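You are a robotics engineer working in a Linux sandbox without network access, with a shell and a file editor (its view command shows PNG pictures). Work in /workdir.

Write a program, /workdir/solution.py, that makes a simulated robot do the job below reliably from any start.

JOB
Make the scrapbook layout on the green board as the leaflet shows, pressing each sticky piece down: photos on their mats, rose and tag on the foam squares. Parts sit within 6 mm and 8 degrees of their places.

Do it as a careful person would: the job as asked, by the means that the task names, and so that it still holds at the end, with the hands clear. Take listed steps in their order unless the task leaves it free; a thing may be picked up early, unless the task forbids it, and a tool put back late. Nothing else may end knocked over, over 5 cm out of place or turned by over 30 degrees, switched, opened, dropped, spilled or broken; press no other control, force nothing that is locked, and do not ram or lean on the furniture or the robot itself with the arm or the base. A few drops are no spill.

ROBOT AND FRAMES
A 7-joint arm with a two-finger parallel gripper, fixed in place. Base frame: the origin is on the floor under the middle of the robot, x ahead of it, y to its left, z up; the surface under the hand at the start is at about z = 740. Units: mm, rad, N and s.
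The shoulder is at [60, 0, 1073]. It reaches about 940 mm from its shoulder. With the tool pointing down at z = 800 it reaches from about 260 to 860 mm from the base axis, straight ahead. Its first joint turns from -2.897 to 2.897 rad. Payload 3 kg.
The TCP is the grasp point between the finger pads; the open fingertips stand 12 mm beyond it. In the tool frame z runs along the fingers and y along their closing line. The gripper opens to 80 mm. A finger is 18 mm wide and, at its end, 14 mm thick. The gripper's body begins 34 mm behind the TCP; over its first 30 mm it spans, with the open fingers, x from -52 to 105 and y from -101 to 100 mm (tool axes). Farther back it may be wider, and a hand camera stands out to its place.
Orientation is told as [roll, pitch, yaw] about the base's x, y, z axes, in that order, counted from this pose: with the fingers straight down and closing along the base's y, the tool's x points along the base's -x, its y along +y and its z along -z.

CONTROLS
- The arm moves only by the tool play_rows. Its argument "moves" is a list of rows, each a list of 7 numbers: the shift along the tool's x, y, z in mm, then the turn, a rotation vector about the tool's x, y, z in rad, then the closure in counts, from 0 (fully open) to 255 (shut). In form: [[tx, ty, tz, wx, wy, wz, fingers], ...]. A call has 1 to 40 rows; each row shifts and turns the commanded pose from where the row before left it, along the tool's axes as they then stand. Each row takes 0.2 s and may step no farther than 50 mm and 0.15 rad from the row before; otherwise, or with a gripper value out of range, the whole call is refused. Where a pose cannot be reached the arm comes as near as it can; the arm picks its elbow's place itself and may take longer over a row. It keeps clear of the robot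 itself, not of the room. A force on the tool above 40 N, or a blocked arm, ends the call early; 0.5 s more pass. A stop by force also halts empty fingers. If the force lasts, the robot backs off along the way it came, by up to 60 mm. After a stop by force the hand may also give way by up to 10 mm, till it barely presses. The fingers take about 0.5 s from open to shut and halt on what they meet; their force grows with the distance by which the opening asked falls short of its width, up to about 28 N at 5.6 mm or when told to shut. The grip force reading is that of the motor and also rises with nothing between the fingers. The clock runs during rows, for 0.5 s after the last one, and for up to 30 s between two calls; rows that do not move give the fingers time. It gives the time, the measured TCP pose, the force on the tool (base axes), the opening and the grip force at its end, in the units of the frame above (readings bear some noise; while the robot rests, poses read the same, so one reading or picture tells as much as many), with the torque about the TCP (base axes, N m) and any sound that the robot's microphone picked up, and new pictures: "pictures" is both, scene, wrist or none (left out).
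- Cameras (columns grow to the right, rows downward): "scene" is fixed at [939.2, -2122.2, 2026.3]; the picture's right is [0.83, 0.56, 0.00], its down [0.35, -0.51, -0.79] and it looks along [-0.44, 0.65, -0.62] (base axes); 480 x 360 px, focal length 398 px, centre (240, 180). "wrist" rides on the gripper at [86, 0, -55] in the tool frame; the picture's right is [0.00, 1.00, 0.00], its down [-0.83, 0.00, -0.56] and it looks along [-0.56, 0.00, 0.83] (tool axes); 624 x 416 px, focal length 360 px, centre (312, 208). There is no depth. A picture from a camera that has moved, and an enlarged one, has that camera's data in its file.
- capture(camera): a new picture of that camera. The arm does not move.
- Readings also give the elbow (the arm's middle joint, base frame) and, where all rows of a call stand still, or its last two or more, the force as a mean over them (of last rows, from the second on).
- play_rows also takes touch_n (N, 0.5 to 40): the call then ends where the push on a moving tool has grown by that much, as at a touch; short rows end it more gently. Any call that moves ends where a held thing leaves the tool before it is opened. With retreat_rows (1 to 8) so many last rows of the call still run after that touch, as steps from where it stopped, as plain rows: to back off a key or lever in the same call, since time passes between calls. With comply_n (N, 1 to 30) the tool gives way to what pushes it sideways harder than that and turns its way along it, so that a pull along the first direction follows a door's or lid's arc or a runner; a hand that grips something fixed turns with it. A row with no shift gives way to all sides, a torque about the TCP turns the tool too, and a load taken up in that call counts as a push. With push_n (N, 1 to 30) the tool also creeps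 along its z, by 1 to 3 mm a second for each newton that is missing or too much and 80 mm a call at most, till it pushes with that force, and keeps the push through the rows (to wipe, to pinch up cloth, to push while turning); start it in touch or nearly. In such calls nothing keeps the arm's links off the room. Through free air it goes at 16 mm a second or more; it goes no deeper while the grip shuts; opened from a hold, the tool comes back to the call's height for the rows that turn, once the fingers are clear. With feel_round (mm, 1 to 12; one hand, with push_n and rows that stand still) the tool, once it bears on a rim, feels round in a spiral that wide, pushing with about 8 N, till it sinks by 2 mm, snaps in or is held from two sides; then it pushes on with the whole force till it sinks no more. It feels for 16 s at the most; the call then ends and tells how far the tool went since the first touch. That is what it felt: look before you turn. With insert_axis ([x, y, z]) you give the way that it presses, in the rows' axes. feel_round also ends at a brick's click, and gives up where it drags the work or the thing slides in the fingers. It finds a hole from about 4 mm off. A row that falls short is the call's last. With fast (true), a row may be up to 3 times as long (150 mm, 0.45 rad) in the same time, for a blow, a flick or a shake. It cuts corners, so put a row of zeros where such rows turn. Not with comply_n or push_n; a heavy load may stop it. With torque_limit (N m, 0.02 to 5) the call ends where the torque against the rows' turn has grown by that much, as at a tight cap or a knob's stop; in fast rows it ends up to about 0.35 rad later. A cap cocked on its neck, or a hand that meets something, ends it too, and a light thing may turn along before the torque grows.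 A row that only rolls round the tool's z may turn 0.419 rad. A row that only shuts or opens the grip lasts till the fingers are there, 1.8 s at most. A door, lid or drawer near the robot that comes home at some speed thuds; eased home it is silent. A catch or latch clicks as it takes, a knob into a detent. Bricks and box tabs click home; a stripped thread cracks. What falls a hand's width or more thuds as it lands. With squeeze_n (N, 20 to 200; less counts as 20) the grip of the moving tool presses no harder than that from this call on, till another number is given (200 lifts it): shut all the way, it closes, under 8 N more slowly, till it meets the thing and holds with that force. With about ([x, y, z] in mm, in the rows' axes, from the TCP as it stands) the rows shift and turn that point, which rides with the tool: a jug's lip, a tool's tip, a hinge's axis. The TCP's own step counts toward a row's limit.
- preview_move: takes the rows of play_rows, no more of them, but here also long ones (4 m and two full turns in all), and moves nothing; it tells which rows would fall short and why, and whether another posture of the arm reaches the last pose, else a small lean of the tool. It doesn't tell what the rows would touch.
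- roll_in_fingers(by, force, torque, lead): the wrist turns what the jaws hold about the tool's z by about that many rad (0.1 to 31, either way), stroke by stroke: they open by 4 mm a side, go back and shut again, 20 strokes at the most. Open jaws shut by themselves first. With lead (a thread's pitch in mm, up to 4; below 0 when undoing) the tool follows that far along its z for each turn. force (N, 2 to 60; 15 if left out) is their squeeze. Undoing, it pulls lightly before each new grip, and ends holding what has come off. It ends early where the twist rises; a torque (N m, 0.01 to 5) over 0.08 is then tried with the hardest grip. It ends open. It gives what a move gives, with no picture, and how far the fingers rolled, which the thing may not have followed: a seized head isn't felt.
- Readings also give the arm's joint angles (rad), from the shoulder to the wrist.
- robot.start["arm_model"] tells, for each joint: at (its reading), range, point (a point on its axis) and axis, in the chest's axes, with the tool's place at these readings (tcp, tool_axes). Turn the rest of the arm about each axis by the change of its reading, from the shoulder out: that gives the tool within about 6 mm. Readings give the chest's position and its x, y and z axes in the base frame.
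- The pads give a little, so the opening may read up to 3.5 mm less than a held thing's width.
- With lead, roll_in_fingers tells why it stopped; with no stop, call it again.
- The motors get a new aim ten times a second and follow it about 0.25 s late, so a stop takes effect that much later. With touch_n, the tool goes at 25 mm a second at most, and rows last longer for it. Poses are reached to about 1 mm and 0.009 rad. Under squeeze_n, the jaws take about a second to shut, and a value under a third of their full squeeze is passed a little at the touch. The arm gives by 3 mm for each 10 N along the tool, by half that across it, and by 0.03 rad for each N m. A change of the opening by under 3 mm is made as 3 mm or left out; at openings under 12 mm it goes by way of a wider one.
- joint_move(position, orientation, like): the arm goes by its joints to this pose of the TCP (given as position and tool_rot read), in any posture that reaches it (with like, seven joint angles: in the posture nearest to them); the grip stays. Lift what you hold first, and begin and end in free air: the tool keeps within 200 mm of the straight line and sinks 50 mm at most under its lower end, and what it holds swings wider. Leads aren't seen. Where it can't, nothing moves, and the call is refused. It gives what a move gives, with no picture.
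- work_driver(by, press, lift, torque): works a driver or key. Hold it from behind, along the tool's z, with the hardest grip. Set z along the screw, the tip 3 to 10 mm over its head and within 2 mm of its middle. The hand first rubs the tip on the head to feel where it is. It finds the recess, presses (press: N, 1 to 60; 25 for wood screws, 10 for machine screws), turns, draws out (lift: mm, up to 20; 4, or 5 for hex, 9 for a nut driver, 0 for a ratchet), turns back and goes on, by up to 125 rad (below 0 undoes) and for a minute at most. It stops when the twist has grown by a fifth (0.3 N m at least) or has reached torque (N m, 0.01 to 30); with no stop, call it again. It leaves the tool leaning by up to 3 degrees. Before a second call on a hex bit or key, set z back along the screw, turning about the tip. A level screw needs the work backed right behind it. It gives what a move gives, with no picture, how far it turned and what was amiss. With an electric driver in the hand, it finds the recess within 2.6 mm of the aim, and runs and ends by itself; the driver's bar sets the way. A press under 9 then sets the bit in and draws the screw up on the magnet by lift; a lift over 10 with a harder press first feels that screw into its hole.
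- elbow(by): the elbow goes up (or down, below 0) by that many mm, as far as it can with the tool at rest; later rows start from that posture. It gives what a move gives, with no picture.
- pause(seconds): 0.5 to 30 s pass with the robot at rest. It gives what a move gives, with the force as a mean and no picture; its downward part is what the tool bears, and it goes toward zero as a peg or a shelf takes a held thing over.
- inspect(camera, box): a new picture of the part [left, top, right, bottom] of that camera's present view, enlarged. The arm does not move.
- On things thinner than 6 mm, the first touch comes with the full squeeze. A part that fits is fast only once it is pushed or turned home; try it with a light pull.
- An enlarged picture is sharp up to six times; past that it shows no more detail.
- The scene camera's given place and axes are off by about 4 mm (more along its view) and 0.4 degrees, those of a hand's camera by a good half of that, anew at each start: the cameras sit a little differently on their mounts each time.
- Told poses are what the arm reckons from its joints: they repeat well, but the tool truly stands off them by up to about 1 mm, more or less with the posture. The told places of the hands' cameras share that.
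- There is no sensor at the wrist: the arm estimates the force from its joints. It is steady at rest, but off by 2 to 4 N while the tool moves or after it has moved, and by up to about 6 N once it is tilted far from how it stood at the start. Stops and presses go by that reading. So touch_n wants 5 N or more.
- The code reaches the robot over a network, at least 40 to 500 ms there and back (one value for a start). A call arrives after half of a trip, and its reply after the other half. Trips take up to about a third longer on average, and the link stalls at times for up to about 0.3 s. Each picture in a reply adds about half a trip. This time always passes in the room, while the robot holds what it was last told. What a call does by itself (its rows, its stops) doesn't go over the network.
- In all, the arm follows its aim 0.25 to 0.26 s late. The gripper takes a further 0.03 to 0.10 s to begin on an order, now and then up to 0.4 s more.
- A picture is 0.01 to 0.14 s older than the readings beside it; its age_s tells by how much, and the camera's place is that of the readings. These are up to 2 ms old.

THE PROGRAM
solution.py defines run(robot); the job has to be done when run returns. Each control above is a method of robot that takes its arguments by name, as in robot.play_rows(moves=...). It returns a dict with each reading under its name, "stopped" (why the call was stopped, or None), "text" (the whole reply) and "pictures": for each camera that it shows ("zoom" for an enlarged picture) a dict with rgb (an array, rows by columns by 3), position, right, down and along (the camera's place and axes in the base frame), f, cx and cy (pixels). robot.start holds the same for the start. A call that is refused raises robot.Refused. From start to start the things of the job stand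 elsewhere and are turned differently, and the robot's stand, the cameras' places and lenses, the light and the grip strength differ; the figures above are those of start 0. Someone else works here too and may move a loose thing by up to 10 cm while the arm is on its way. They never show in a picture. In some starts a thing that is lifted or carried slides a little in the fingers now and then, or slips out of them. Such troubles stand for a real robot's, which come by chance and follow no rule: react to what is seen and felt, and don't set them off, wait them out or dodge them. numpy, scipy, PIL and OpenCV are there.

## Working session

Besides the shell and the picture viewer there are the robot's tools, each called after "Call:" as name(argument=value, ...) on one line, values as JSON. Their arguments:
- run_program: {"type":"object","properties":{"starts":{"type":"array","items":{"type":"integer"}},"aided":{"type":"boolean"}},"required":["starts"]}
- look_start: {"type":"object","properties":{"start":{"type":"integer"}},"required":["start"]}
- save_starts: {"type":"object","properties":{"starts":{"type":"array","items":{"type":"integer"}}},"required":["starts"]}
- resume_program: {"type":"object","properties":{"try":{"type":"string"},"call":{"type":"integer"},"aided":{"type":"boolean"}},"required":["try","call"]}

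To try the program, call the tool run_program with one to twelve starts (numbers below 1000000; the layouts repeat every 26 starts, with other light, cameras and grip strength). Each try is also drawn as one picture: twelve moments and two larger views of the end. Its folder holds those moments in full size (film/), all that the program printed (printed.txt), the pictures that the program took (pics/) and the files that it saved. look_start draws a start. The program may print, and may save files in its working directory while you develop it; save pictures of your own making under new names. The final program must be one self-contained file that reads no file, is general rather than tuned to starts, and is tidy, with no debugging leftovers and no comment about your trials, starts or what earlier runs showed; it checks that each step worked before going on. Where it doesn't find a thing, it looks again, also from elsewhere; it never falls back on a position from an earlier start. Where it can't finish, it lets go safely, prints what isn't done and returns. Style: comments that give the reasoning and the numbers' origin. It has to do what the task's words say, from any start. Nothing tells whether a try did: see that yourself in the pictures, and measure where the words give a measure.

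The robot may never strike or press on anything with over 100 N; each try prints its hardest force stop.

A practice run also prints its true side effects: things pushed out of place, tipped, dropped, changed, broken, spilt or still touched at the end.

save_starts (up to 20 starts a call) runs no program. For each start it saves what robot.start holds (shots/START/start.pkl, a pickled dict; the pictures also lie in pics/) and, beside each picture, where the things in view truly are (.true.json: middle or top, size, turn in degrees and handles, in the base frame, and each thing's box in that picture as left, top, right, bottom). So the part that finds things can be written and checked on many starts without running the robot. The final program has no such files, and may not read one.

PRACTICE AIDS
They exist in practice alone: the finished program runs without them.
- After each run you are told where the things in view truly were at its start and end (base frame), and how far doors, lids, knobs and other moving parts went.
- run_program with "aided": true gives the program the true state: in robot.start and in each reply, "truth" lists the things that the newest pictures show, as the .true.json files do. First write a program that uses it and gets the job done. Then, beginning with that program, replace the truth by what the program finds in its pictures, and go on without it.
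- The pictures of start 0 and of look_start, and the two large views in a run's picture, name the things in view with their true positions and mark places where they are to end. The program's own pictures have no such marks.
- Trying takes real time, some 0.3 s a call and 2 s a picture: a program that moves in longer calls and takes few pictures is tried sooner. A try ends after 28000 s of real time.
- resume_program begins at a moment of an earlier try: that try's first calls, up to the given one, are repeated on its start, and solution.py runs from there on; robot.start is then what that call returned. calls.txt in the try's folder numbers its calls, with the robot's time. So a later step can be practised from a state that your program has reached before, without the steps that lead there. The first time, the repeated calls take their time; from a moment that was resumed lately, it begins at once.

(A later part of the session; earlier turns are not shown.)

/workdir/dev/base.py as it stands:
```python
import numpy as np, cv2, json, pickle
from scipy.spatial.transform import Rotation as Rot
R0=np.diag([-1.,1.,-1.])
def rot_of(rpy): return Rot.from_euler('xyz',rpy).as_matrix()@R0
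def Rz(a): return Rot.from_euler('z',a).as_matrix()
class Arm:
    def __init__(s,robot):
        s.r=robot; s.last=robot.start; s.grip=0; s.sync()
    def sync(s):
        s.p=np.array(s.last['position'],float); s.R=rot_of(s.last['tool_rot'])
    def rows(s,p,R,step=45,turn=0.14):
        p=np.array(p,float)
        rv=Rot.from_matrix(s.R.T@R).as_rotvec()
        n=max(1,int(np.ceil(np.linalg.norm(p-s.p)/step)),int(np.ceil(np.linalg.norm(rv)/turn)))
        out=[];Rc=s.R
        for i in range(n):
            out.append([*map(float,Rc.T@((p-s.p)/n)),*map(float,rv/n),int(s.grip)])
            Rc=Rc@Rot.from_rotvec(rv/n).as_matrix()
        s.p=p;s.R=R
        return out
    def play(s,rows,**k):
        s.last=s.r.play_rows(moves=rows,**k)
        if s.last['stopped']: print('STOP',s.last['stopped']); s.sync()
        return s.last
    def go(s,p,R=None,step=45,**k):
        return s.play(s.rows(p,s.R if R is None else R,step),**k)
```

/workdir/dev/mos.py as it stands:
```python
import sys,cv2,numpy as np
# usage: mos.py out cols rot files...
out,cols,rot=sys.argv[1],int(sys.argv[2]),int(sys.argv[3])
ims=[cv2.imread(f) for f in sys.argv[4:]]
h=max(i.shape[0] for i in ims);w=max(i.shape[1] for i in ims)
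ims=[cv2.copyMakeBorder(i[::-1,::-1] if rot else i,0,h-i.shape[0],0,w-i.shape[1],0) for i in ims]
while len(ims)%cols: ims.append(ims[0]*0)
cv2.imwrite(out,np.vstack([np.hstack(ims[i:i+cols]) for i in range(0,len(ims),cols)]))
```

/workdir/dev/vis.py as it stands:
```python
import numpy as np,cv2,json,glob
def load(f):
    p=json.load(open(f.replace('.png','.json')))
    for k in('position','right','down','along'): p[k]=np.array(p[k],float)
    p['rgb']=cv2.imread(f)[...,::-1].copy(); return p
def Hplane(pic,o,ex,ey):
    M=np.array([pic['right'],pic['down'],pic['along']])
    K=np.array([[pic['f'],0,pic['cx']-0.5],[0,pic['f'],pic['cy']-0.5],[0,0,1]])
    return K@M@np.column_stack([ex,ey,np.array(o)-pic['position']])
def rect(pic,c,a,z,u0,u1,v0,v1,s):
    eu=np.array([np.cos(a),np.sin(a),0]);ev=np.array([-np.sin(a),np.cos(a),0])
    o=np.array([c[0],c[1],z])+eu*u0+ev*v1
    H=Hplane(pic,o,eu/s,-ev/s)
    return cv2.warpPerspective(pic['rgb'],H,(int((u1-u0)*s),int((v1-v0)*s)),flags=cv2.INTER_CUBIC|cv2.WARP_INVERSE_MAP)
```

View /workdir/pics/a.png

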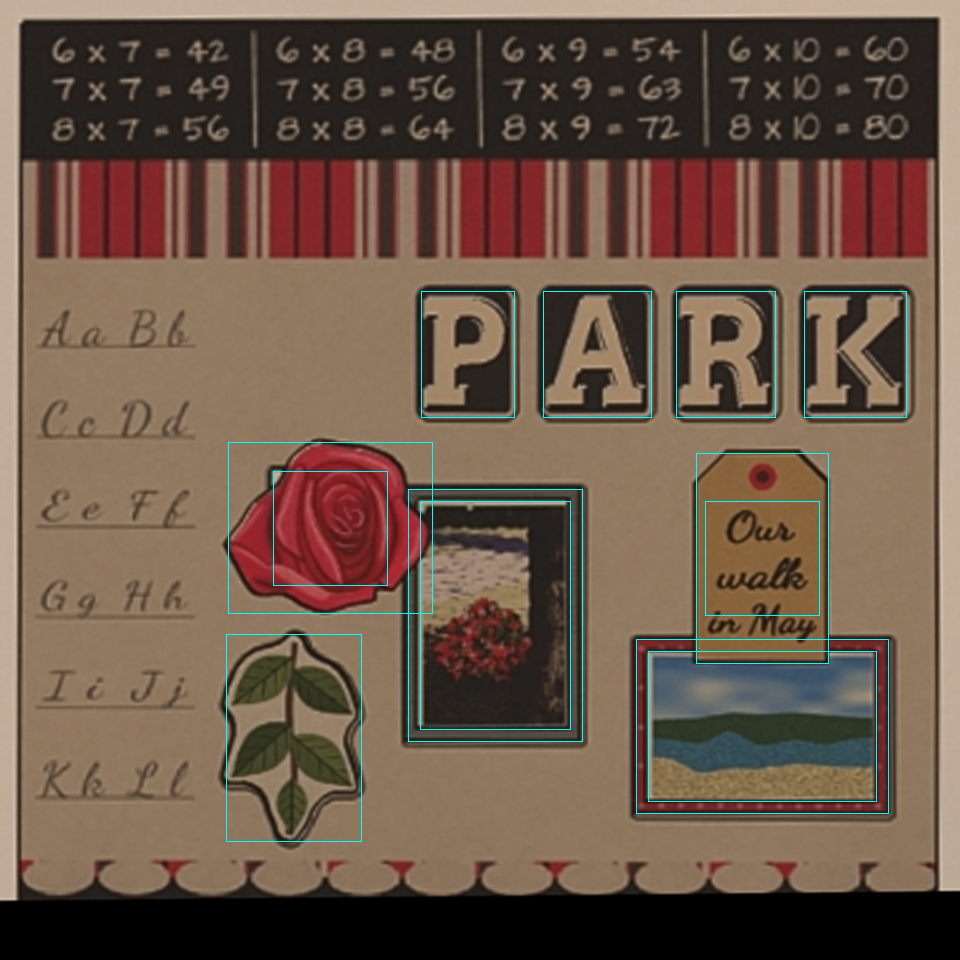

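```bash
cd /workdir; cat > dev/layouts.py <<'E'
import json,pickle,numpy as np
HOME={'grey photo mat':(-330,90),'azalea photo':(-225,90),'red photo mat':(-325,-15),'lake photo':(-325,-110),'journaling tag':(325,-90),'leaf sprig':(240,-20),'letter p tile':(335,115),'letter a tile':(200,115),'letter r tile':(335,25),'letter k tile':(268,115),'chipboard rose':(-220,-105)}
def board(s):
    T={}
    for c in ('scene','wrist'):
        for t in json.load(open(f'shots/{s%26}/pics/000_{c}.true.json'))['things']: T[t['name']]=t
    a=np.radians(T['leaf sprig']['yaw']); R=np.array([[np.cos(a),-np.sin(a)],[np.sin(a),np.cos(a)]])
    c=np.mean([np.array(T[n]['centre'][:2])-R@h for n,h in HOME.items() if n in T],0)
    return c,a,R,T
if __name__=='__main__':
  for s in range(26):
    c,a,R,T=board(s)
    d={n:np.linalg.norm(c+R@h-[60,0]) for n,h in HOME.items()}
    print(s,c.round(1),np.degrees(a),T['leaf sprig']['centre'][2],[(n[:9],int(v)) for n,v in d.items() if v>770], 'min',int(min(d.values())), 'page near',int(np.linalg.norm(c+R@[0,-120]-[60,0])))
E
python3 dev/layouts.py; python3 - <<'E'
import sys; sys.path.insert(0,'/workdir/dev')
import os; os.chdir('/workdir')
from vis import *; from layouts import *
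ims=[]
for s in range(26):
    c,a,R,T=board(s)
    p=load(f'shots/{s}/pics/000_wrist.png')
    i=rect(p,c,a,741,-450,600,-250,400,0.37)
    for v in (160,200): cv2.line(i,(0,int((400-v)*.37)),(999,int((400-v)*.37)),(0,0,255),1)
    for u in (200,400): cv2.line(i,(int((450+u)*.37),0),(int((450+u)*.37),999),(0,0,255),1)
    cv2.putText(i,str(s),(5,20),0,0.7,(0,255,255),2);ims.append(i)
ims+=[ims[0]*0]*2
cv2.imwrite('pics/a.png',np.vstack([np.hstack(ims[i*4:i*4+4]) for i in range(7)])[...,::-1])
E
```

```text
0 [339.5 410.1] -45.0 754.0 [] min 460 page near 379
1 [339.5 339.4] -45.0 754.0 [] min 423 page near 320
2 [580. 200.] -90.0 754.0 [('grey phot', 808)] min 447 page near 447
3 [480. 150.] -90.0 754.0 [] min 373 page near 335
4 [480. 200.] -90.0 754.0 [] min 352 page near 360
5 [339.5 480.9] -45.0 754.0 [('grey phot', 785)] min 483 page near 441
6 [304.1 516.2] -45.0 754.0 [('grey phot', 816)] min 466 page near 459
7 [445.5 445.4] -45.0 754.0 [('grey phot', 773)] min 549 page near 469
8 [530. 150.] -90.0 754.0 [] min 418 page near 380
9 [445.5 445.5] -45.0 754.0 [('grey phot', 773)] min 549 page near 469
10 [410.2 480.9] -45.0 754.0 [('grey phot', 798)] min 549 page near 476
11 [445.5 445.5] -45.0 754.0 [('grey phot', 773)] min 549 page near 469
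12 [480. 100.] -90.0 754.0 [] min 399 page near 316
13 [530. 150.] -90.0 754.0 [] min 418 page near 380
14 [304.  445.6] -45.0 754.0 [] min 437 page near 394
15 [304.2 445.4] -45.0 754.0 [] min 437 page near 394
16 [410.2 480.9] -45.0 754.0 [('grey phot', 798)] min 549 page near 476
17 [410.1 480.9] -45.0 754.0 [('grey phot', 798)] min 549 page near 476
18 [410.2 480.9] -45.0 754.0 [('grey phot', 798)] min 549 page near 476
19 [580. 200.] -90.0 754.0 [('grey phot', 808)] min 447 page near 447
20 [304.1 516.1] -45.0 754.0 [('grey phot', 816)] min 466 page near 459
21 [480. 150.] -90.0 754.0 [] min 373 page near 335
22 [374.7 374.9] -45.0 754.0 [] min 464 page near 370
23 [339.5 480.9] -45.0 754.0 [('grey phot', 785)] min 483 page near 441
24 [580. 200.] -90.0 754.0 [('grey phot', 808)] min 447 page near 447
25 [339.6 410. ] -45.0 754.0 [] min 460 page near 379
```

View /workdir/pics/a.png

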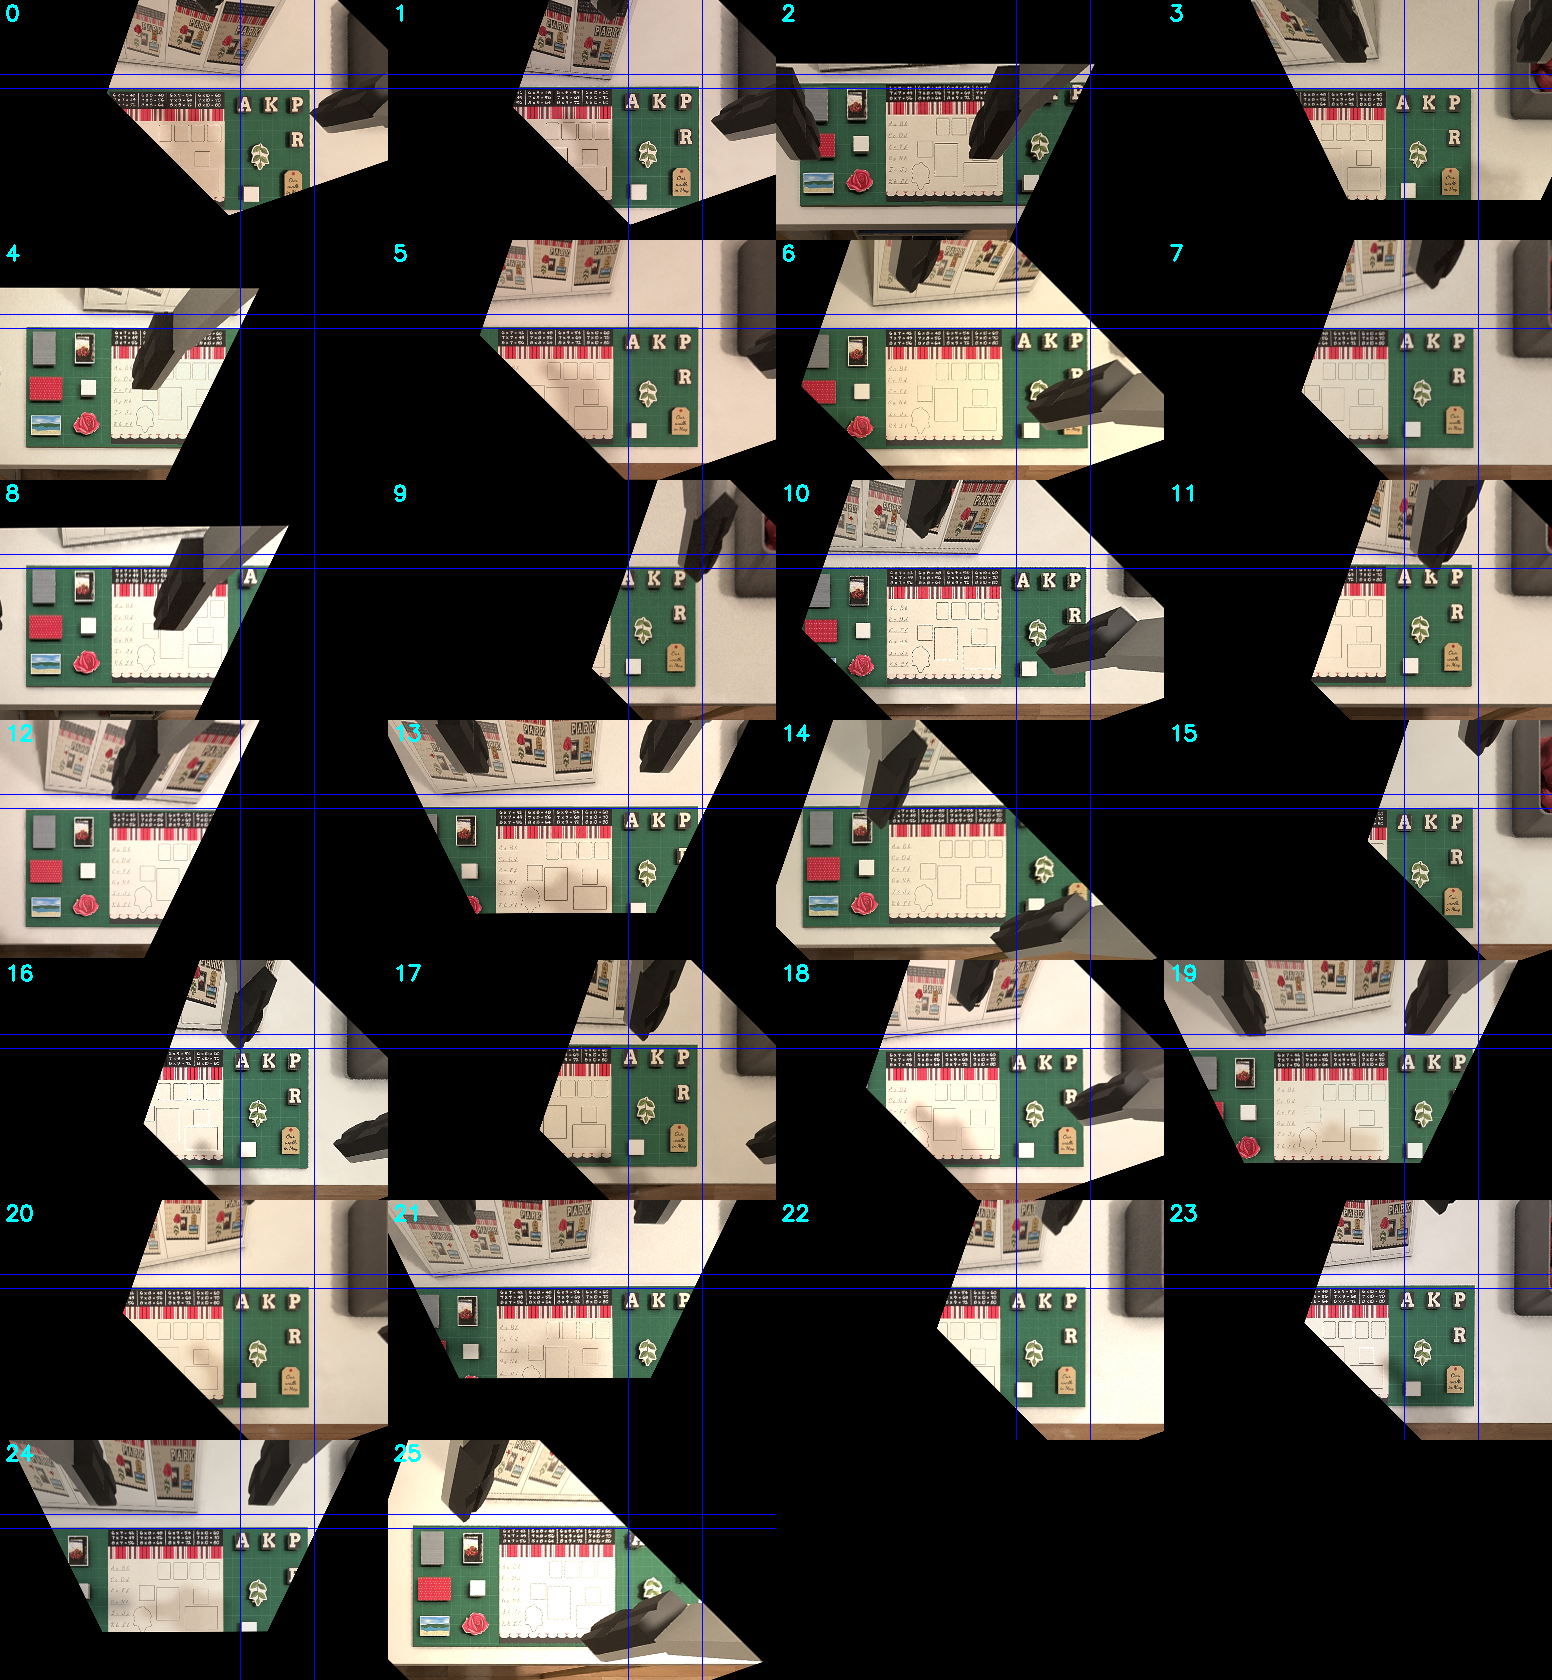

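```bash
cd /workdir; cat dev/base.py > solution.py; cat >> solution.py <<'E'
def cnt(gap): return int(np.clip(round(255*(1-gap/80.)),0,255))
def run(robot):
    A=Arm(robot)
    T={t['name']:t for t in robot.start['truth']}
    b=T['green project board']; a=np.radians(b['yaw']); B=Rz(a); c=np.array([339.4,410.1,0])
    W=lambda u,v,z:c+B@np.array([u,v,z])
    def ori(yaw=0,pitch=0): return Rz(a+np.pi/2+yaw)@Rot.from_euler('y',pitch).as_matrix()@R0
    def st(tag,r): print(tag,'p',(B.T@(np.array(r['position'])-c)).round(1),'F',r['contact_force'],'gap',r['finger_gap'],r['gripper_force'],r['stopped'],'t',r['time_s'], [l for l in r['text'].split('\n') if 'ound' in l])
    def tr(r,name):
        for t in r['truth']:
            if t['name']==name: print('   TRUE',name,(B.T@(np.array(t['centre'])-c)).round(1),t['yaw']-b['yaw'],t['tilt'],t['foot_top_z'],{k:v for k,v in t.items() if k not in('name','centre','yaw','tilt','size','foot_top_z','box')})
    A.grip=255
    st('',A.go(W(0,0,800),ori()))
    st('',A.go(W(0,0,765),ori()))
    for z in np.arange(762,753,-1.): st('z%g'%z,A.go(W(0,0,z)))
    st('',A.go(W(0,0,775)))
    st('touch',A.go(W(0,0,750),touch_n=5,step=5))
    st('pause',robot.pause(seconds=0.5))
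    A.go(W(0,0,820))
    A.grip=cnt(74)
    n='red photo mat'
    r=A.go(W(-325,-15,820),ori(np.pi/2),pictures='wrist');st('above',r);tr(r,n)
    r=A.go(W(-325,-15,763.5),pictures='wrist');st('down',r);tr(r,n)
    A.grip=255
    r=A.play([[0,0,0,0,0,0,255]]*3,squeeze_n=20,pictures='wrist');st('shut',r);tr(r,n)
    r=A.go(W(-325,-15,790),pictures='wrist');st('lift',r);tr(r,n)
    r=A.go(W(94,-82,790),pictures='wrist');st('over',r);tr(r,n)
    r=A.go(W(94,-82,765),pictures='wrist');st('low',r);tr(r,n)
    for z in (762,761,760,759): st('z%g'%z,A.go(W(94,-82,z)))
    A.grip=cnt(68)
    r=A.play([[0,0,0,0,0,0,A.grip]]*3,pictures='wrist');st('open',r);tr(r,n)
    r=A.go(W(94,-82,800),pictures='wrist');st('up',r);tr(r,n)
    # push sideways at its edge, unpressed
    A.grip=255
    A.go(W(94,-130,800)); A.go(W(94,-130,760))
    for v in (-126,-125,-124,-123,-122,-121,-120): st('v%g'%v,A.go(W(94,v,760)))
    A.go(W(94,-130,760))
    r=A.go(W(94,-82,800),pictures='wrist');st('up',r);tr(r,n)
E
```

```text
(no output)
```

Call:
run_program(starts=[0], aided=true)

```text
start 0: the program ran to its end; ended at 42 s after 38 calls; force stops 0; side effects: none; picture: runs/006_start0/film.png
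truly, at the start (base frame, mm): grey photo mat middle [170.0, 707.0, 754.0], turned -45.0 degrees; azalea photo middle [244.0, 633.0, 754.0], turned -45.0 degrees; red photo mat middle [99.0, 629.0, 754.0], turned -45.0 degrees; lake photo middle [32.0, 562.0, 754.0], turned -45.0 degrees; large foam square middle [410.0, 177.0, 755.0], turned -45.0 degrees; journaling tag middle [506.0, 117.0, 754.0], turned -45.0 degrees; leaf sprig middle [495.0, 226.0, 754.0], turned -45.0 degrees; letter p tile middle [658.0, 255.0, 754.0], turned -45.0 degrees; letter a tile middle [562.0, 350.0, 754.0], turned -45.0 degrees; letter r tile middle [594.0, 191.0, 754.0], turned -45.0 degrees; letter k tile middle [610.0, 302.0, 754.0], turned -45.0 degrees; facing page middle [339.0, 410.0, 747.0], turned -45.0 degrees; green project board middle [339.0, 410.0, 746.0], turned -45.0 degrees; scrapbook layout leaflet middle [567.0, 632.0, 873.0], turned -51.0 degrees
truly, at the end (base frame, mm): red photo mat middle [352.0, 288.0, 748.0], turned -45.0 degrees; lake photo middle [32.0, 562.0, 754.0], turned -45.0 degrees; journaling tag middle [506.0, 117.0, 754.0], turned -45.0 degrees; leaf sprig middle [495.0, 226.0, 754.0], turned -45.0 degrees; facing page middle [341.0, 412.0, 747.0], turned -45.0 degrees; green project board middle [339.0, 410.0, 746.0], turned -45.0 degrees; scrapbook layout leaflet middle [567.0, 632.0, 873.0], turned -51.0 degrees
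e, as far along as the tool got
touch p [-4.000e-01 -2.000e-01  7.597e+02] F [-0.1, -0.5, 1.0] gap 0.0 21.5 stopped in row 5: the force on the tool changed by as much as was asked; the commanded pose now lies on the row's line, as far along as the tool got t 12.3 []
pause p [-4.000e-01 -2.000e-01  7.597e+02] F [0.0, -0.4, 0.9] gap 0.0 21.9 None t 13.4 []
above p [-325.3  -14.7  820. ] F [-0.3, 0.0, -0.7] gap 73.7 0.1 None t 17.5 []
   TRUE red photo mat [-324.8  -15.2  754. ] 0.0 0 [753.0, 755.0] {}
down p [-324.7  -14.6  763.7] F [-2.2, 0.3, -0.3] gap 73.7 0.0 None t 18.7 []
   TRUE red photo mat [-324.8  -15.2  754. ] 0.0 0 [753.0, 755.0] {}
shut p [-324.8  -15.   763.5] F [-2.2, 0.6, 0.1] gap 57.1 17.4 None t 20.6 []
   TRUE red photo mat [-324.8  -15.2  754. ] 0.0 0 [753.0, 755.0] {}
lift p [-324.7  -15.3  789.8] F [-1.6, 1.2, -1.4] gap 57.1 16.5 None t 21.4 []
   TRUE red photo mat [-324.8  -15.2  781. ] 0.0 0 [780.0, 782.0] {}
over p [ 93.8 -81.2 789.5] F [-0.6, 0.4, -1.0] gap 57.1 16.7 None t 24.8 []
   TRUE red photo mat [ 94.5 -81.  780. ] 0.0 0 [779.0, 781.0] {}
low p [ 93.6 -81.9 764.5] F [-0.7, -0.4, -0.3] gap 57.1 16.7 None t 26.4 []
   TRUE red photo mat [ 93.8 -81.7 755. ] 0.0 0 [754.0, 756.0] {}
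z762 p [ 94.4 -82.2 762.2] F [-0.5, 1.1, -0.7] gap 57.1 16.7 None t 27.3 []
z761 p [ 94.5 -82.2 761.2] F [-1.4, 1.3, -0.4] gap 57.1 16.8 None t 28.1 []
z760 p [ 94.4 -82.  760.1] F [-0.9, 1.1, 0.2] gap 57.1 17.0 None t 28.9 []
z759 p [ 94.4 -82.  759.7] F [-1.1, 0.6, 1.7] gap 57.1 16.5 None t 29.9 []
open p [ 94.5 -81.6 759.6] F [-0.6, 0.4, 2.9] gap 68.1 0.0 None t 31.3 []
   TRUE red photo mat [ 94.5 -78.1 748. ] 1.0 0 [747.0, 749.0] {}
up p [ 94.5 -81.7 799.6] F [-0.8, -0.9, -2.4] gap 68.1 0.1 None t 32.1 []
   TRUE red photo mat [ 94.5 -78.1 748. ] 1.0 0 [747.0, 749.0] {}
v-126 p [  94.5 -125.9  760.2] F [-1.1, 0.0, -0.3] gap 0.0 8.7 None t 35.1 []
v-125 p [  94.6 -124.7  760.1] F [-0.8, -0.5, -0.9] gap 0.0 9.7 None t 35.9 []
v-124 p [  94.6 -123.7  760.1] F [-0.9, 0.8, -0.7] gap 0.0 9.1 None t 36.7 []
v-123 p [  93.8 -122.8  760. ] F [-1.3, 0.1, -1.4] gap 0.0 9.7 None t 37.5 []
v-122 p [  94.1 -121.7  760. ] F [-1.2, 0.1, -0.9] gap 0.0 9.3 None t 38.3 []
v-121 p [  94.3 -120.9  760.2] F [-1.2, -0.1, -1.1] gap 0.0 8.6 None t 39.1 []
v-120 p [  94.5 -119.7  760. ] F [-1.0, -0.6, -0.4] gap 0.0 9.6 None t 39.9 []
up p [ 94.4 -81.4 800.2] F [-1.9, 0.3, -1.8] gap 0.0 9.5 None t 41.8 []
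   TRUE red photo mat [ 95.2 -77.4 748. ] 0.0 0 [747.0, 749.0] {}
```

```bash
cd /workdir; R=$(ls -d runs/*|tail -1); cat $R/printed.txt; python3 dev/mos.py pics/a.png 3 1 $(ls $R/pics/*wrist.png | tail -n +2)
```

```text
 p [-8.e-01 -5.e-01  8.e+02] F [-0.8, -1.0, 0.5] gap 0.0 21.8 None t 1.8 []
 p [-5.000e-01 -1.000e-01  7.654e+02] F [-1.0, 1.3, 0.9] gap 0.0 21.8 None t 2.6 []
z762 p [-4.00e-01 -4.00e-01  7.62e+02] F [-3.0, 0.3, -0.1] gap 0.0 21.0 None t 3.4 []
z761 p [-3.00e-01 -4.00e-01  7.61e+02] F [-2.3, 0.6, -0.1] gap 0.0 21.3 None t 4.2 []
z760 p [-2.000e-01 -6.000e-01  7.602e+02] F [-2.1, 1.0, -0.4] gap 0.0 21.6 None t 5.0 []
z759 p [-2.000e-01 -6.000e-01  7.598e+02] F [-1.5, 0.6, 1.2] gap 0.0 21.6 None t 5.8 []
z758 p [-1.000e-01 -6.000e-01  7.597e+02] F [-1.8, 0.1, 2.6] gap 0.0 22.5 None t 6.6 []
z757 p [-2.000e-01 -5.000e-01  7.597e+02] F [-2.2, -0.5, 5.1] gap 0.0 22.2 None t 7.4 []
z756 p [-2.000e-01 -5.000e-01  7.597e+02] F [-2.7, -1.4, 7.6] gap 0.0 21.4 None t 8.2 []
z755 p [-3.000e-01 -4.000e-01  7.597e+02] F [-3.3, -2.1, 10.0] gap 0.0 21.4 None t 9.1 []
z754 p [-1.000e-01 -0.000e+00  7.596e+02] F [-3.7, -2.8, 12.7] gap 0.0 21.7 None t 9.9 []
 p [-4.000e-01 -5.000e-01  7.748e+02] F [-2.2, 2.0, -0.4] gap 0.0 21.4 None t 10.7 []
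STOP stopped in row 5: the force on the tool changed by as much as was asked; the commanded pose now lies on the row's line, as far along as the tool got
touch p [-4.000e-01 -2.000e-01  7.597e+02] F [-0.1, -0.5, 1.0] gap 0.0 21.5 stopped in row 5: the force on the tool changed by as much as was asked; the commanded pose now lies on the row's line, as far along as the tool got t 12.3 []
pause p [-4.000e-01 -2.000e-01  7.597e+02] F [0.0, -0.4, 0.9] gap 0.0 21.9 None t 13.4 []
above p [-325.3  -14.7  820. ] F [-0.3, 0.0, -0.7] gap 73.7 0.1 None t 17.5 []
   TRUE red photo mat [-324.8  -15.2  754. ] 0.0 0 [753.0, 755.0] {}
down p [-324.7  -14.6  763.7] F [-2.2, 0.3, -0.3] gap 73.7 0.0 None t 18.7 []
   TRUE red photo mat [-324.8  -15.2  754. ] 0.0 0 [753.0, 755.0] {}
shut p [-324.8  -15.   763.5] F [-2.2, 0.6, 0.1] gap 57.1 17.4 None t 20.6 []
   TRUE red photo mat [-324.8  -15.2  754. ] 0.0 0 [753.0, 755.0] {}
lift p [-324.7  -15.3  789.8] F [-1.6, 1.2, -1.4] gap 57.1 16.5 None t 21.4 []
   TRUE red photo mat [-324.8  -15.2  781. ] 0.0 0 [780.0, 782.0] {}
over p [ 93.8 -81.2 789.5] F [-0.6, 0.4, -1.0] gap 57.1 16.7 None t 24.8 []
   TRUE red photo mat [ 94.5 -81.  780. ] 0.0 0 [779.0, 781.0] {}
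low p [ 93.6 -81.9 764.5] F [-0.7, -0.4, -0.3] gap 57.1 16.7 None t 26.4 []
   TRUE red photo mat [ 93.8 -81.7 755. ] 0.0 0 [754.0, 756.0] {}
z762 p [ 94.4 -82.2 762.2] F [-0.5, 1.1, -0.7] gap 57.1 16.7 None t 27.3 []
z761 p [ 94.5 -82.2 761.2] F [-1.4, 1.3, -0.4] gap 57.1 16.8 None t 28.1 []
z760 p [ 94.4 -82.  760.1] F [-0.9, 1.1, 0.2] gap 57.1 17.0 None t 28.9 []
z759 p [ 94.4 -82.  759.7] F [-1.1, 0.6, 1.7] gap 57.1 16.5 None t 29.9 []
open p [ 94.5 -81.6 759.6] F [-0.6, 0.4, 2.9] gap 68.1 0.0 None t 31.3 []
   TRUE red photo mat [ 94.5 -78.1 748. ] 1.0 0 [747.0, 749.0] {}
up p [ 94.5 -81.7 799.6] F [-0.8, -0.9, -2.4] gap 68.1 0.1 None t 32.1 []
   TRUE red photo mat [ 94.5 -78.1 748. ] 1.0 0 [747.0, 749.0] {}
v-126 p [  94.5 -125.9  760.2] F [-1.1, 0.0, -0.3] gap 0.0 8.7 None t 35.1 []
v-125 p [  94.6 -124.7  760.1] F [-0.8, -0.5, -0.9] gap 0.0 9.7 None t 35.9 []
v-124 p [  94.6 -123.7  760.1] F [-0.9, 0.8, -0.7] gap 0.0 9.1 None t 36.7 []
v-123 p [  93.8 -122.8  760. ] F [-1.3, 0.1, -1.4] gap 0.0 9.7 None t 37.5 []
v-122 p [  94.1 -121.7  760. ] F [-1.2, 0.1, -0.9] gap 0.0 9.3 None t 38.3 []
v-121 p [  94.3 -120.9  760.2] F [-1.2, -0.1, -1.1] gap 0.0 8.6 None t 39.1 []
v-120 p [  94.5 -119.7  760. ] F [-1.0, -0.6, -0.4] gap 0.0 9.6 None t 39.9 []
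up p [ 94.4 -81.4 800.2] F [-1.9, 0.3, -1.8] gap 0.0 9.5 None t 41.8 []
   TRUE red photo mat [ 95.2 -77.4 748. ] 0.0 0 [747.0, 749.0] {}
```

View /workdir/pics/a.png

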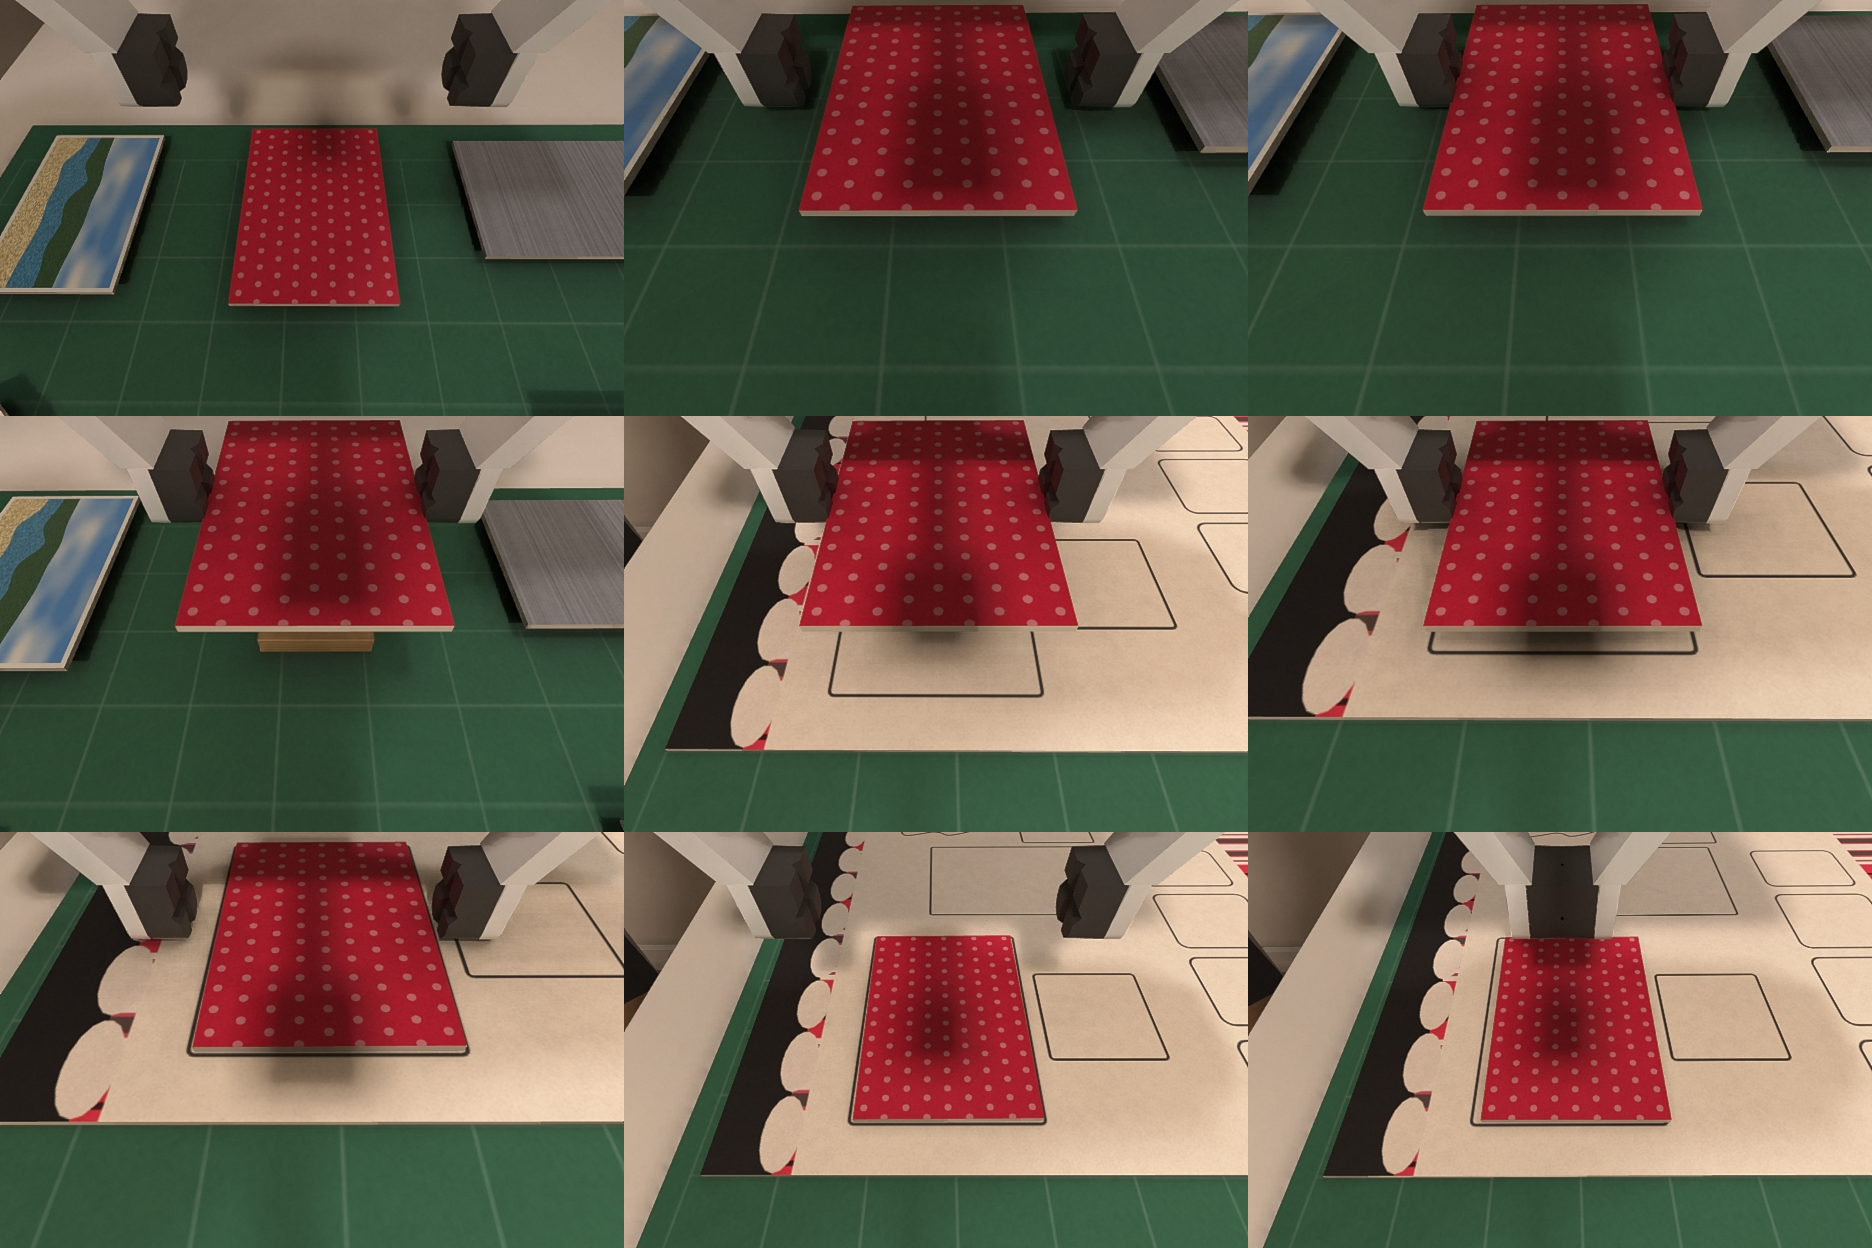

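```bash
cd /workdir; cat > dev/aid.py <<'E'
np.set_printoptions(suppress=True,precision=1)
def cnt(gap): return int(np.clip(round(255*(1-gap/80.)),0,255))
# name: home, target, size, thick, base, axis
P={'red photo mat':((-325,-15),(94,-82),(84,58),2,0,1),'grey photo mat':((-330,90),(5,-45),(58,84),2,0,0),
'lake photo':((-325,-110),(94,-82),(76,50),2,2,1),'azalea photo':((-225,90),(5,-45),(50,76),2,2,0),
'leaf sprig':((240,-20),(-62,-86),(45,69),2,0,0),
'letter p tile':((335,115),(-4,42),(31,42),3,0,0),'letter a tile':((200,115),(39,42),(36,42),3,0,0),'letter r tile':((335,25),(82,42),(33,42),3,0,0),'letter k tile':((268,115),(125,42),(34,42),3,0,0),
'foamL':((-215,-15),(-50,-16),(38,38),5,0,1),'foamR':((215,-115),(94,-26),(38,38),5,0,0),
'journaling tag':((325,-90),(94,-26),(44,70),2,5,0),'chipboard rose':((-220,-105),(-50,-16),(68,57),2,5,1)}
class X:
    def __init__(s,robot,c,a):
        s.robot=robot; s.A=Arm(robot); s.c=np.array([*c,0.]); s.a=np.radians(a); s.B=Rz(s.a); s.page=np.zeros(2); s.pa=0
    def W(s,u,v,z): return s.c+s.B@np.array([u,v,z])
    def ori(s,yaw=0,pitch=0): return Rz(s.a+np.pi/2+yaw)@Rot.from_euler('y',pitch).as_matrix()@R0
    def go(s,u,v,z,yaw=None,pitch=0,**k): return s.A.go(s.W(u,v,z),None if yaw is None else s.ori(yaw,pitch),**k)
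    def st(s,tag,r): print(tag,'p',(s.B.T@(np.array(r['position'])-s.c)).round(1),'F',r['contact_force'],'gap',r['finger_gap'],r['gripper_force'],(r['stopped'] or '')[:50],'t',r['time_s'], [l for l in r['text'].split('\n') if 'ound' in l])
    def tr(s,r,name):
        if name.startswith('foam'): name='large foam square'
        for t in r['truth']:
            if t['name'] in (name,'facing page'):
                p=(s.B.T@(np.array(t['centre'])-s.c)).round(1)
                if t['name']=='facing page': s.page=p[:2]
                print('   TRUE',t['name'],p,t['yaw']-round(np.degrees(s.a)),t['tilt'],t['foot_top_z'],{k:v for k,v in t.items() if k not in('name','centre','yaw','tilt','size','foot_top_z','box')})
    def hold(s,g,n=3,**k):
        s.A.grip=g; return s.A.play([[0,0,0,0,0,0,g]]*n,**k)
    def move(s,n,dip=1.5,lift=0.7,ax=None,pics=True):
        h,t,sz,th,base,ax0=P[n]; ax=ax0 if ax is None else ax; w=sz[ax]; yaw=ax*np.pi/2
        pk=dict(pictures='wrist') if pics else {}
        s.A.grip=cnt(w+12)
        r=s.go(*h,820,yaw,**pk)
        s.go(*h,753+12.2-dip)
        r=s.hold(255,squeeze_n=20); s.st(n+' shut',r)
        r=s.go(*h,790)
        t=np.array(t)+s.page
        r=s.go(*t,790,**pk); s.st('over',r); s.tr(r,n)
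        r=s.go(*t,759.7+lift+base); s.st('low',r)
        r=s.hold(cnt(w+6));s.st('open',r)
        r=s.go(*t,810,**pk); s.tr(r,n)
    def press(s,n,F,dwell=2,off=(0,0),pics=True):
        h,t,sz,th,base,ax=P[n]; t=np.array(t)+s.page+off
        s.A.grip=255
        s.go(*t,800); z=759.7+base+th
        s.go(*t,z+3)
        s.go(*t,z-F/2.5,step=2); r=s.hold(255,dwell); s.st('press %g'%F,r)
        r=s.go(*t,z+3,step=3); s.st('release',r)
        r=s.go(*t,810,**(dict(pictures='wrist') if pics else {})); s.tr(r,n)
    def shove(s,n,d,by=4):
        h,t,sz,th,base,ax=P[n]; t=np.array(t)+s.page; d=np.array(d); e=abs(d@sz)/2+14
        s.A.grip=255
        s.go(*(t-d*(e+4)),800); s.go(*(t-d*(e+4)),760.2+base)
        r=s.go(*(t-d*(e-by)),760.2+base,step=2); s.st('shove',r)
        s.go(*(t-d*(e+4)),760.2+base)
        r=s.go(*t,810,pictures='wrist'); s.tr(r,n)
E
cat dev/base.py dev/aid.py > solution.py; cat >> solution.py <<'E'
def run(robot):
    x=X(robot,(339.4,410.1),-45)
    n='red photo mat'
    x.move(n)
    x.shove(n,(0,1),3)
    for F,d in ((2,-1),(4,1),(7,-1),(10,1),(15,-1),(22,1)):
        x.press(n,F)
        x.shove(n,(0,d),5)
E
```

```text
(no output)
```

Call:
run_program(starts=[0], aided=true)

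```text
start 0: the program ran to its end; ended at 88 s after 79 calls; force stops 0; side effects: none; picture: runs/007_start0/film.png
truly, at the start (base frame, mm): grey photo mat middle [170.0, 707.0, 754.0], turned -45.0 degrees; azalea photo middle [244.0, 633.0, 754.0], turned -45.0 degrees; red photo mat middle [99.0, 629.0, 754.0], turned -45.0 degrees; lake photo middle [32.0, 562.0, 754.0], turned -45.0 degrees; large foam square middle [410.0, 177.0, 755.0], turned -45.0 degrees; journaling tag middle [506.0, 117.0, 754.0], turned -45.0 degrees; leaf sprig middle [495.0, 226.0, 754.0], turned -45.0 degrees; letter p tile middle [658.0, 255.0, 754.0], turned -45.0 degrees; letter a tile middle [562.0, 350.0, 754.0], turned -45.0 degrees; letter r tile middle [594.0, 191.0, 754.0], turned -45.0 degrees; letter k tile middle [610.0, 302.0, 754.0], turned -45.0 degrees; facing page middle [339.0, 410.0, 747.0], turned -45.0 degrees; green project board middle [339.0, 410.0, 746.0], turned -45.0 degrees; scrapbook layout leaflet middle [567.0, 632.0, 873.0], turned -51.0 degrees
truly, at the end (base frame, mm): red photo mat middle [345.0, 284.0, 748.0], turned -46.0 degrees; lake photo middle [32.0, 562.0, 754.0], turned -45.0 degrees; journaling tag middle [506.0, 117.0, 754.0], turned -45.0 degrees; leaf sprig middle [495.0, 226.0, 754.0], turned -45.0 degrees; facing page middle [336.0, 408.0, 747.0], turned -45.0 degrees; green project board middle [339.0, 410.0, 746.0], turned -45.0 degrees; scrapbook layout leaflet middle [567.0, 632.0, 873.0], turned -51.0 degrees
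9.0] {}
   TRUE facing page [  0.5  -5.3 747. ] -1.0 0 [746.0, 747.0] {}
press 4 p [ 94.  -87.8 761.6] F [-2.1, -0.9, 1.1] gap 0.0 22.2  t 33.6 []
release p [ 94.6 -88.  765.8] F [-1.1, 0.3, -1.7] gap 0.0 22.1  t 34.6 []
   TRUE red photo mat [ 93.1 -86.6 748. ] -1.0 0 [747.0, 749.0] {}
   TRUE facing page [  0.5  -5.3 747. ] -1.0 0 [746.0, 747.0] {}
shove p [  94.1 -125.2  761.2] F [-2.2, -0.6, -1.1] gap 0.0 21.6  t 39.1 []
   TRUE red photo mat [ 93.8 -83.1 748. ] 0.0 0 [747.0, 749.0] {}
   TRUE facing page [ -0.2  -1.8 747. ] 0.0 0 [746.0, 747.0] {}
press 7 p [ 93.7 -84.1 761.7] F [-2.8, -0.7, 6.1] gap 0.0 22.0  t 45.0 []
release p [ 93.4 -83.9 765.6] F [-1.3, 0.0, -0.7] gap 0.0 22.0  t 46.0 []
   TRUE red photo mat [ 94.5 -82.4 748. ] 0.0 0 [747.0, 749.0] {}
   TRUE facing page [ -0.2  -1.8 747. ] 0.0 0 [746.0, 747.0] {}
shove p [ 93.5 -46.  761.2] F [-1.3, 0.8, -0.2] gap 0.0 22.1  t 50.5 []
   TRUE red photo mat [ 93.1 -88.  748. ] -1.0 0 [747.0, 749.0] {}
   TRUE facing page [  0.5  -6.7 747. ] -1.0 0 [746.0, 747.0] {}
press 10 p [ 94.2 -89.2 761.4] F [-2.6, -1.5, 11.0] gap 0.0 21.9  t 56.4 []
release p [ 94.1 -89.2 765.3] F [-0.7, -0.2, 0.4] gap 0.0 21.8  t 57.6 []
   TRUE red photo mat [ 93.1 -88.  748. ] -1.0 0 [747.0, 749.0] {}
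   TRUE facing page [ -0.2  -6.  747. ] -1.0 0 [746.0, 747.0] {}
shove p [  94.2 -126.1  760.1] F [-2.7, -0.4, 0.3] gap 0.0 22.0  t 62.1 []
   TRUE red photo mat [ 93.8 -83.1 748. ] 0.0 0 [747.0, 749.0] {}
   TRUE facing page [ -0.2  -3.2 747. ] 0.0 0 [746.0, 747.0] {}
press 15 p [ 94.1 -84.6 761.4] F [-1.4, -1.7, 14.0] gap 0.0 21.6  t 68.2 []
release p [ 93.5 -85.7 764.9] F [-2.0, 0.4, 0.0] gap 0.0 21.5  t 69.5 []
   TRUE red photo mat [ 93.8 -83.1 748. ] 0.0 0 [747.0, 749.0] {}
   TRUE facing page [ -0.2  -3.2 747. ] 0.0 0 [746.0, 747.0] {}
shove p [ 93.9 -47.2 760.7] F [-2.1, 0.0, -0.3] gap 0.0 21.7  t 73.9 []
   TRUE red photo mat [ 91.7 -89.4 748. ] -1.0 0 [747.0, 749.0] {}
   TRUE facing page [ -0.2  -7.4 747. ] -1.0 0 [746.0, 747.0] {}
press 22 p [ 94.  -89.2 761.4] F [-6.0, -2.8, 23.3] gap 0.0 21.9  t 80.2 []
release p [ 94.2 -89.1 764.7] F [-2.5, 0.1, -0.8] gap 0.0 21.9  t 81.7 []
   TRUE red photo mat [ 92.4 -88.7 748. ] -1.0 0 [747.0, 749.0] {}
   TRUE facing page [ -0.2  -7.4 747. ] -1.0 0 [746.0, 747.0] {}
shove p [  94.1 -127.6  759.7] F [-1.2, -0.5, -0.1] gap 0.0 22.1  t 86.1 []
   TRUE red photo mat [ 93.1 -85.2 748. ] -1.0 0 [747.0, 749.0] {}
   TRUE facing page [ -0.9  -3.9 747. ] 0.0 0 [746.0, 747.0] {}
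```

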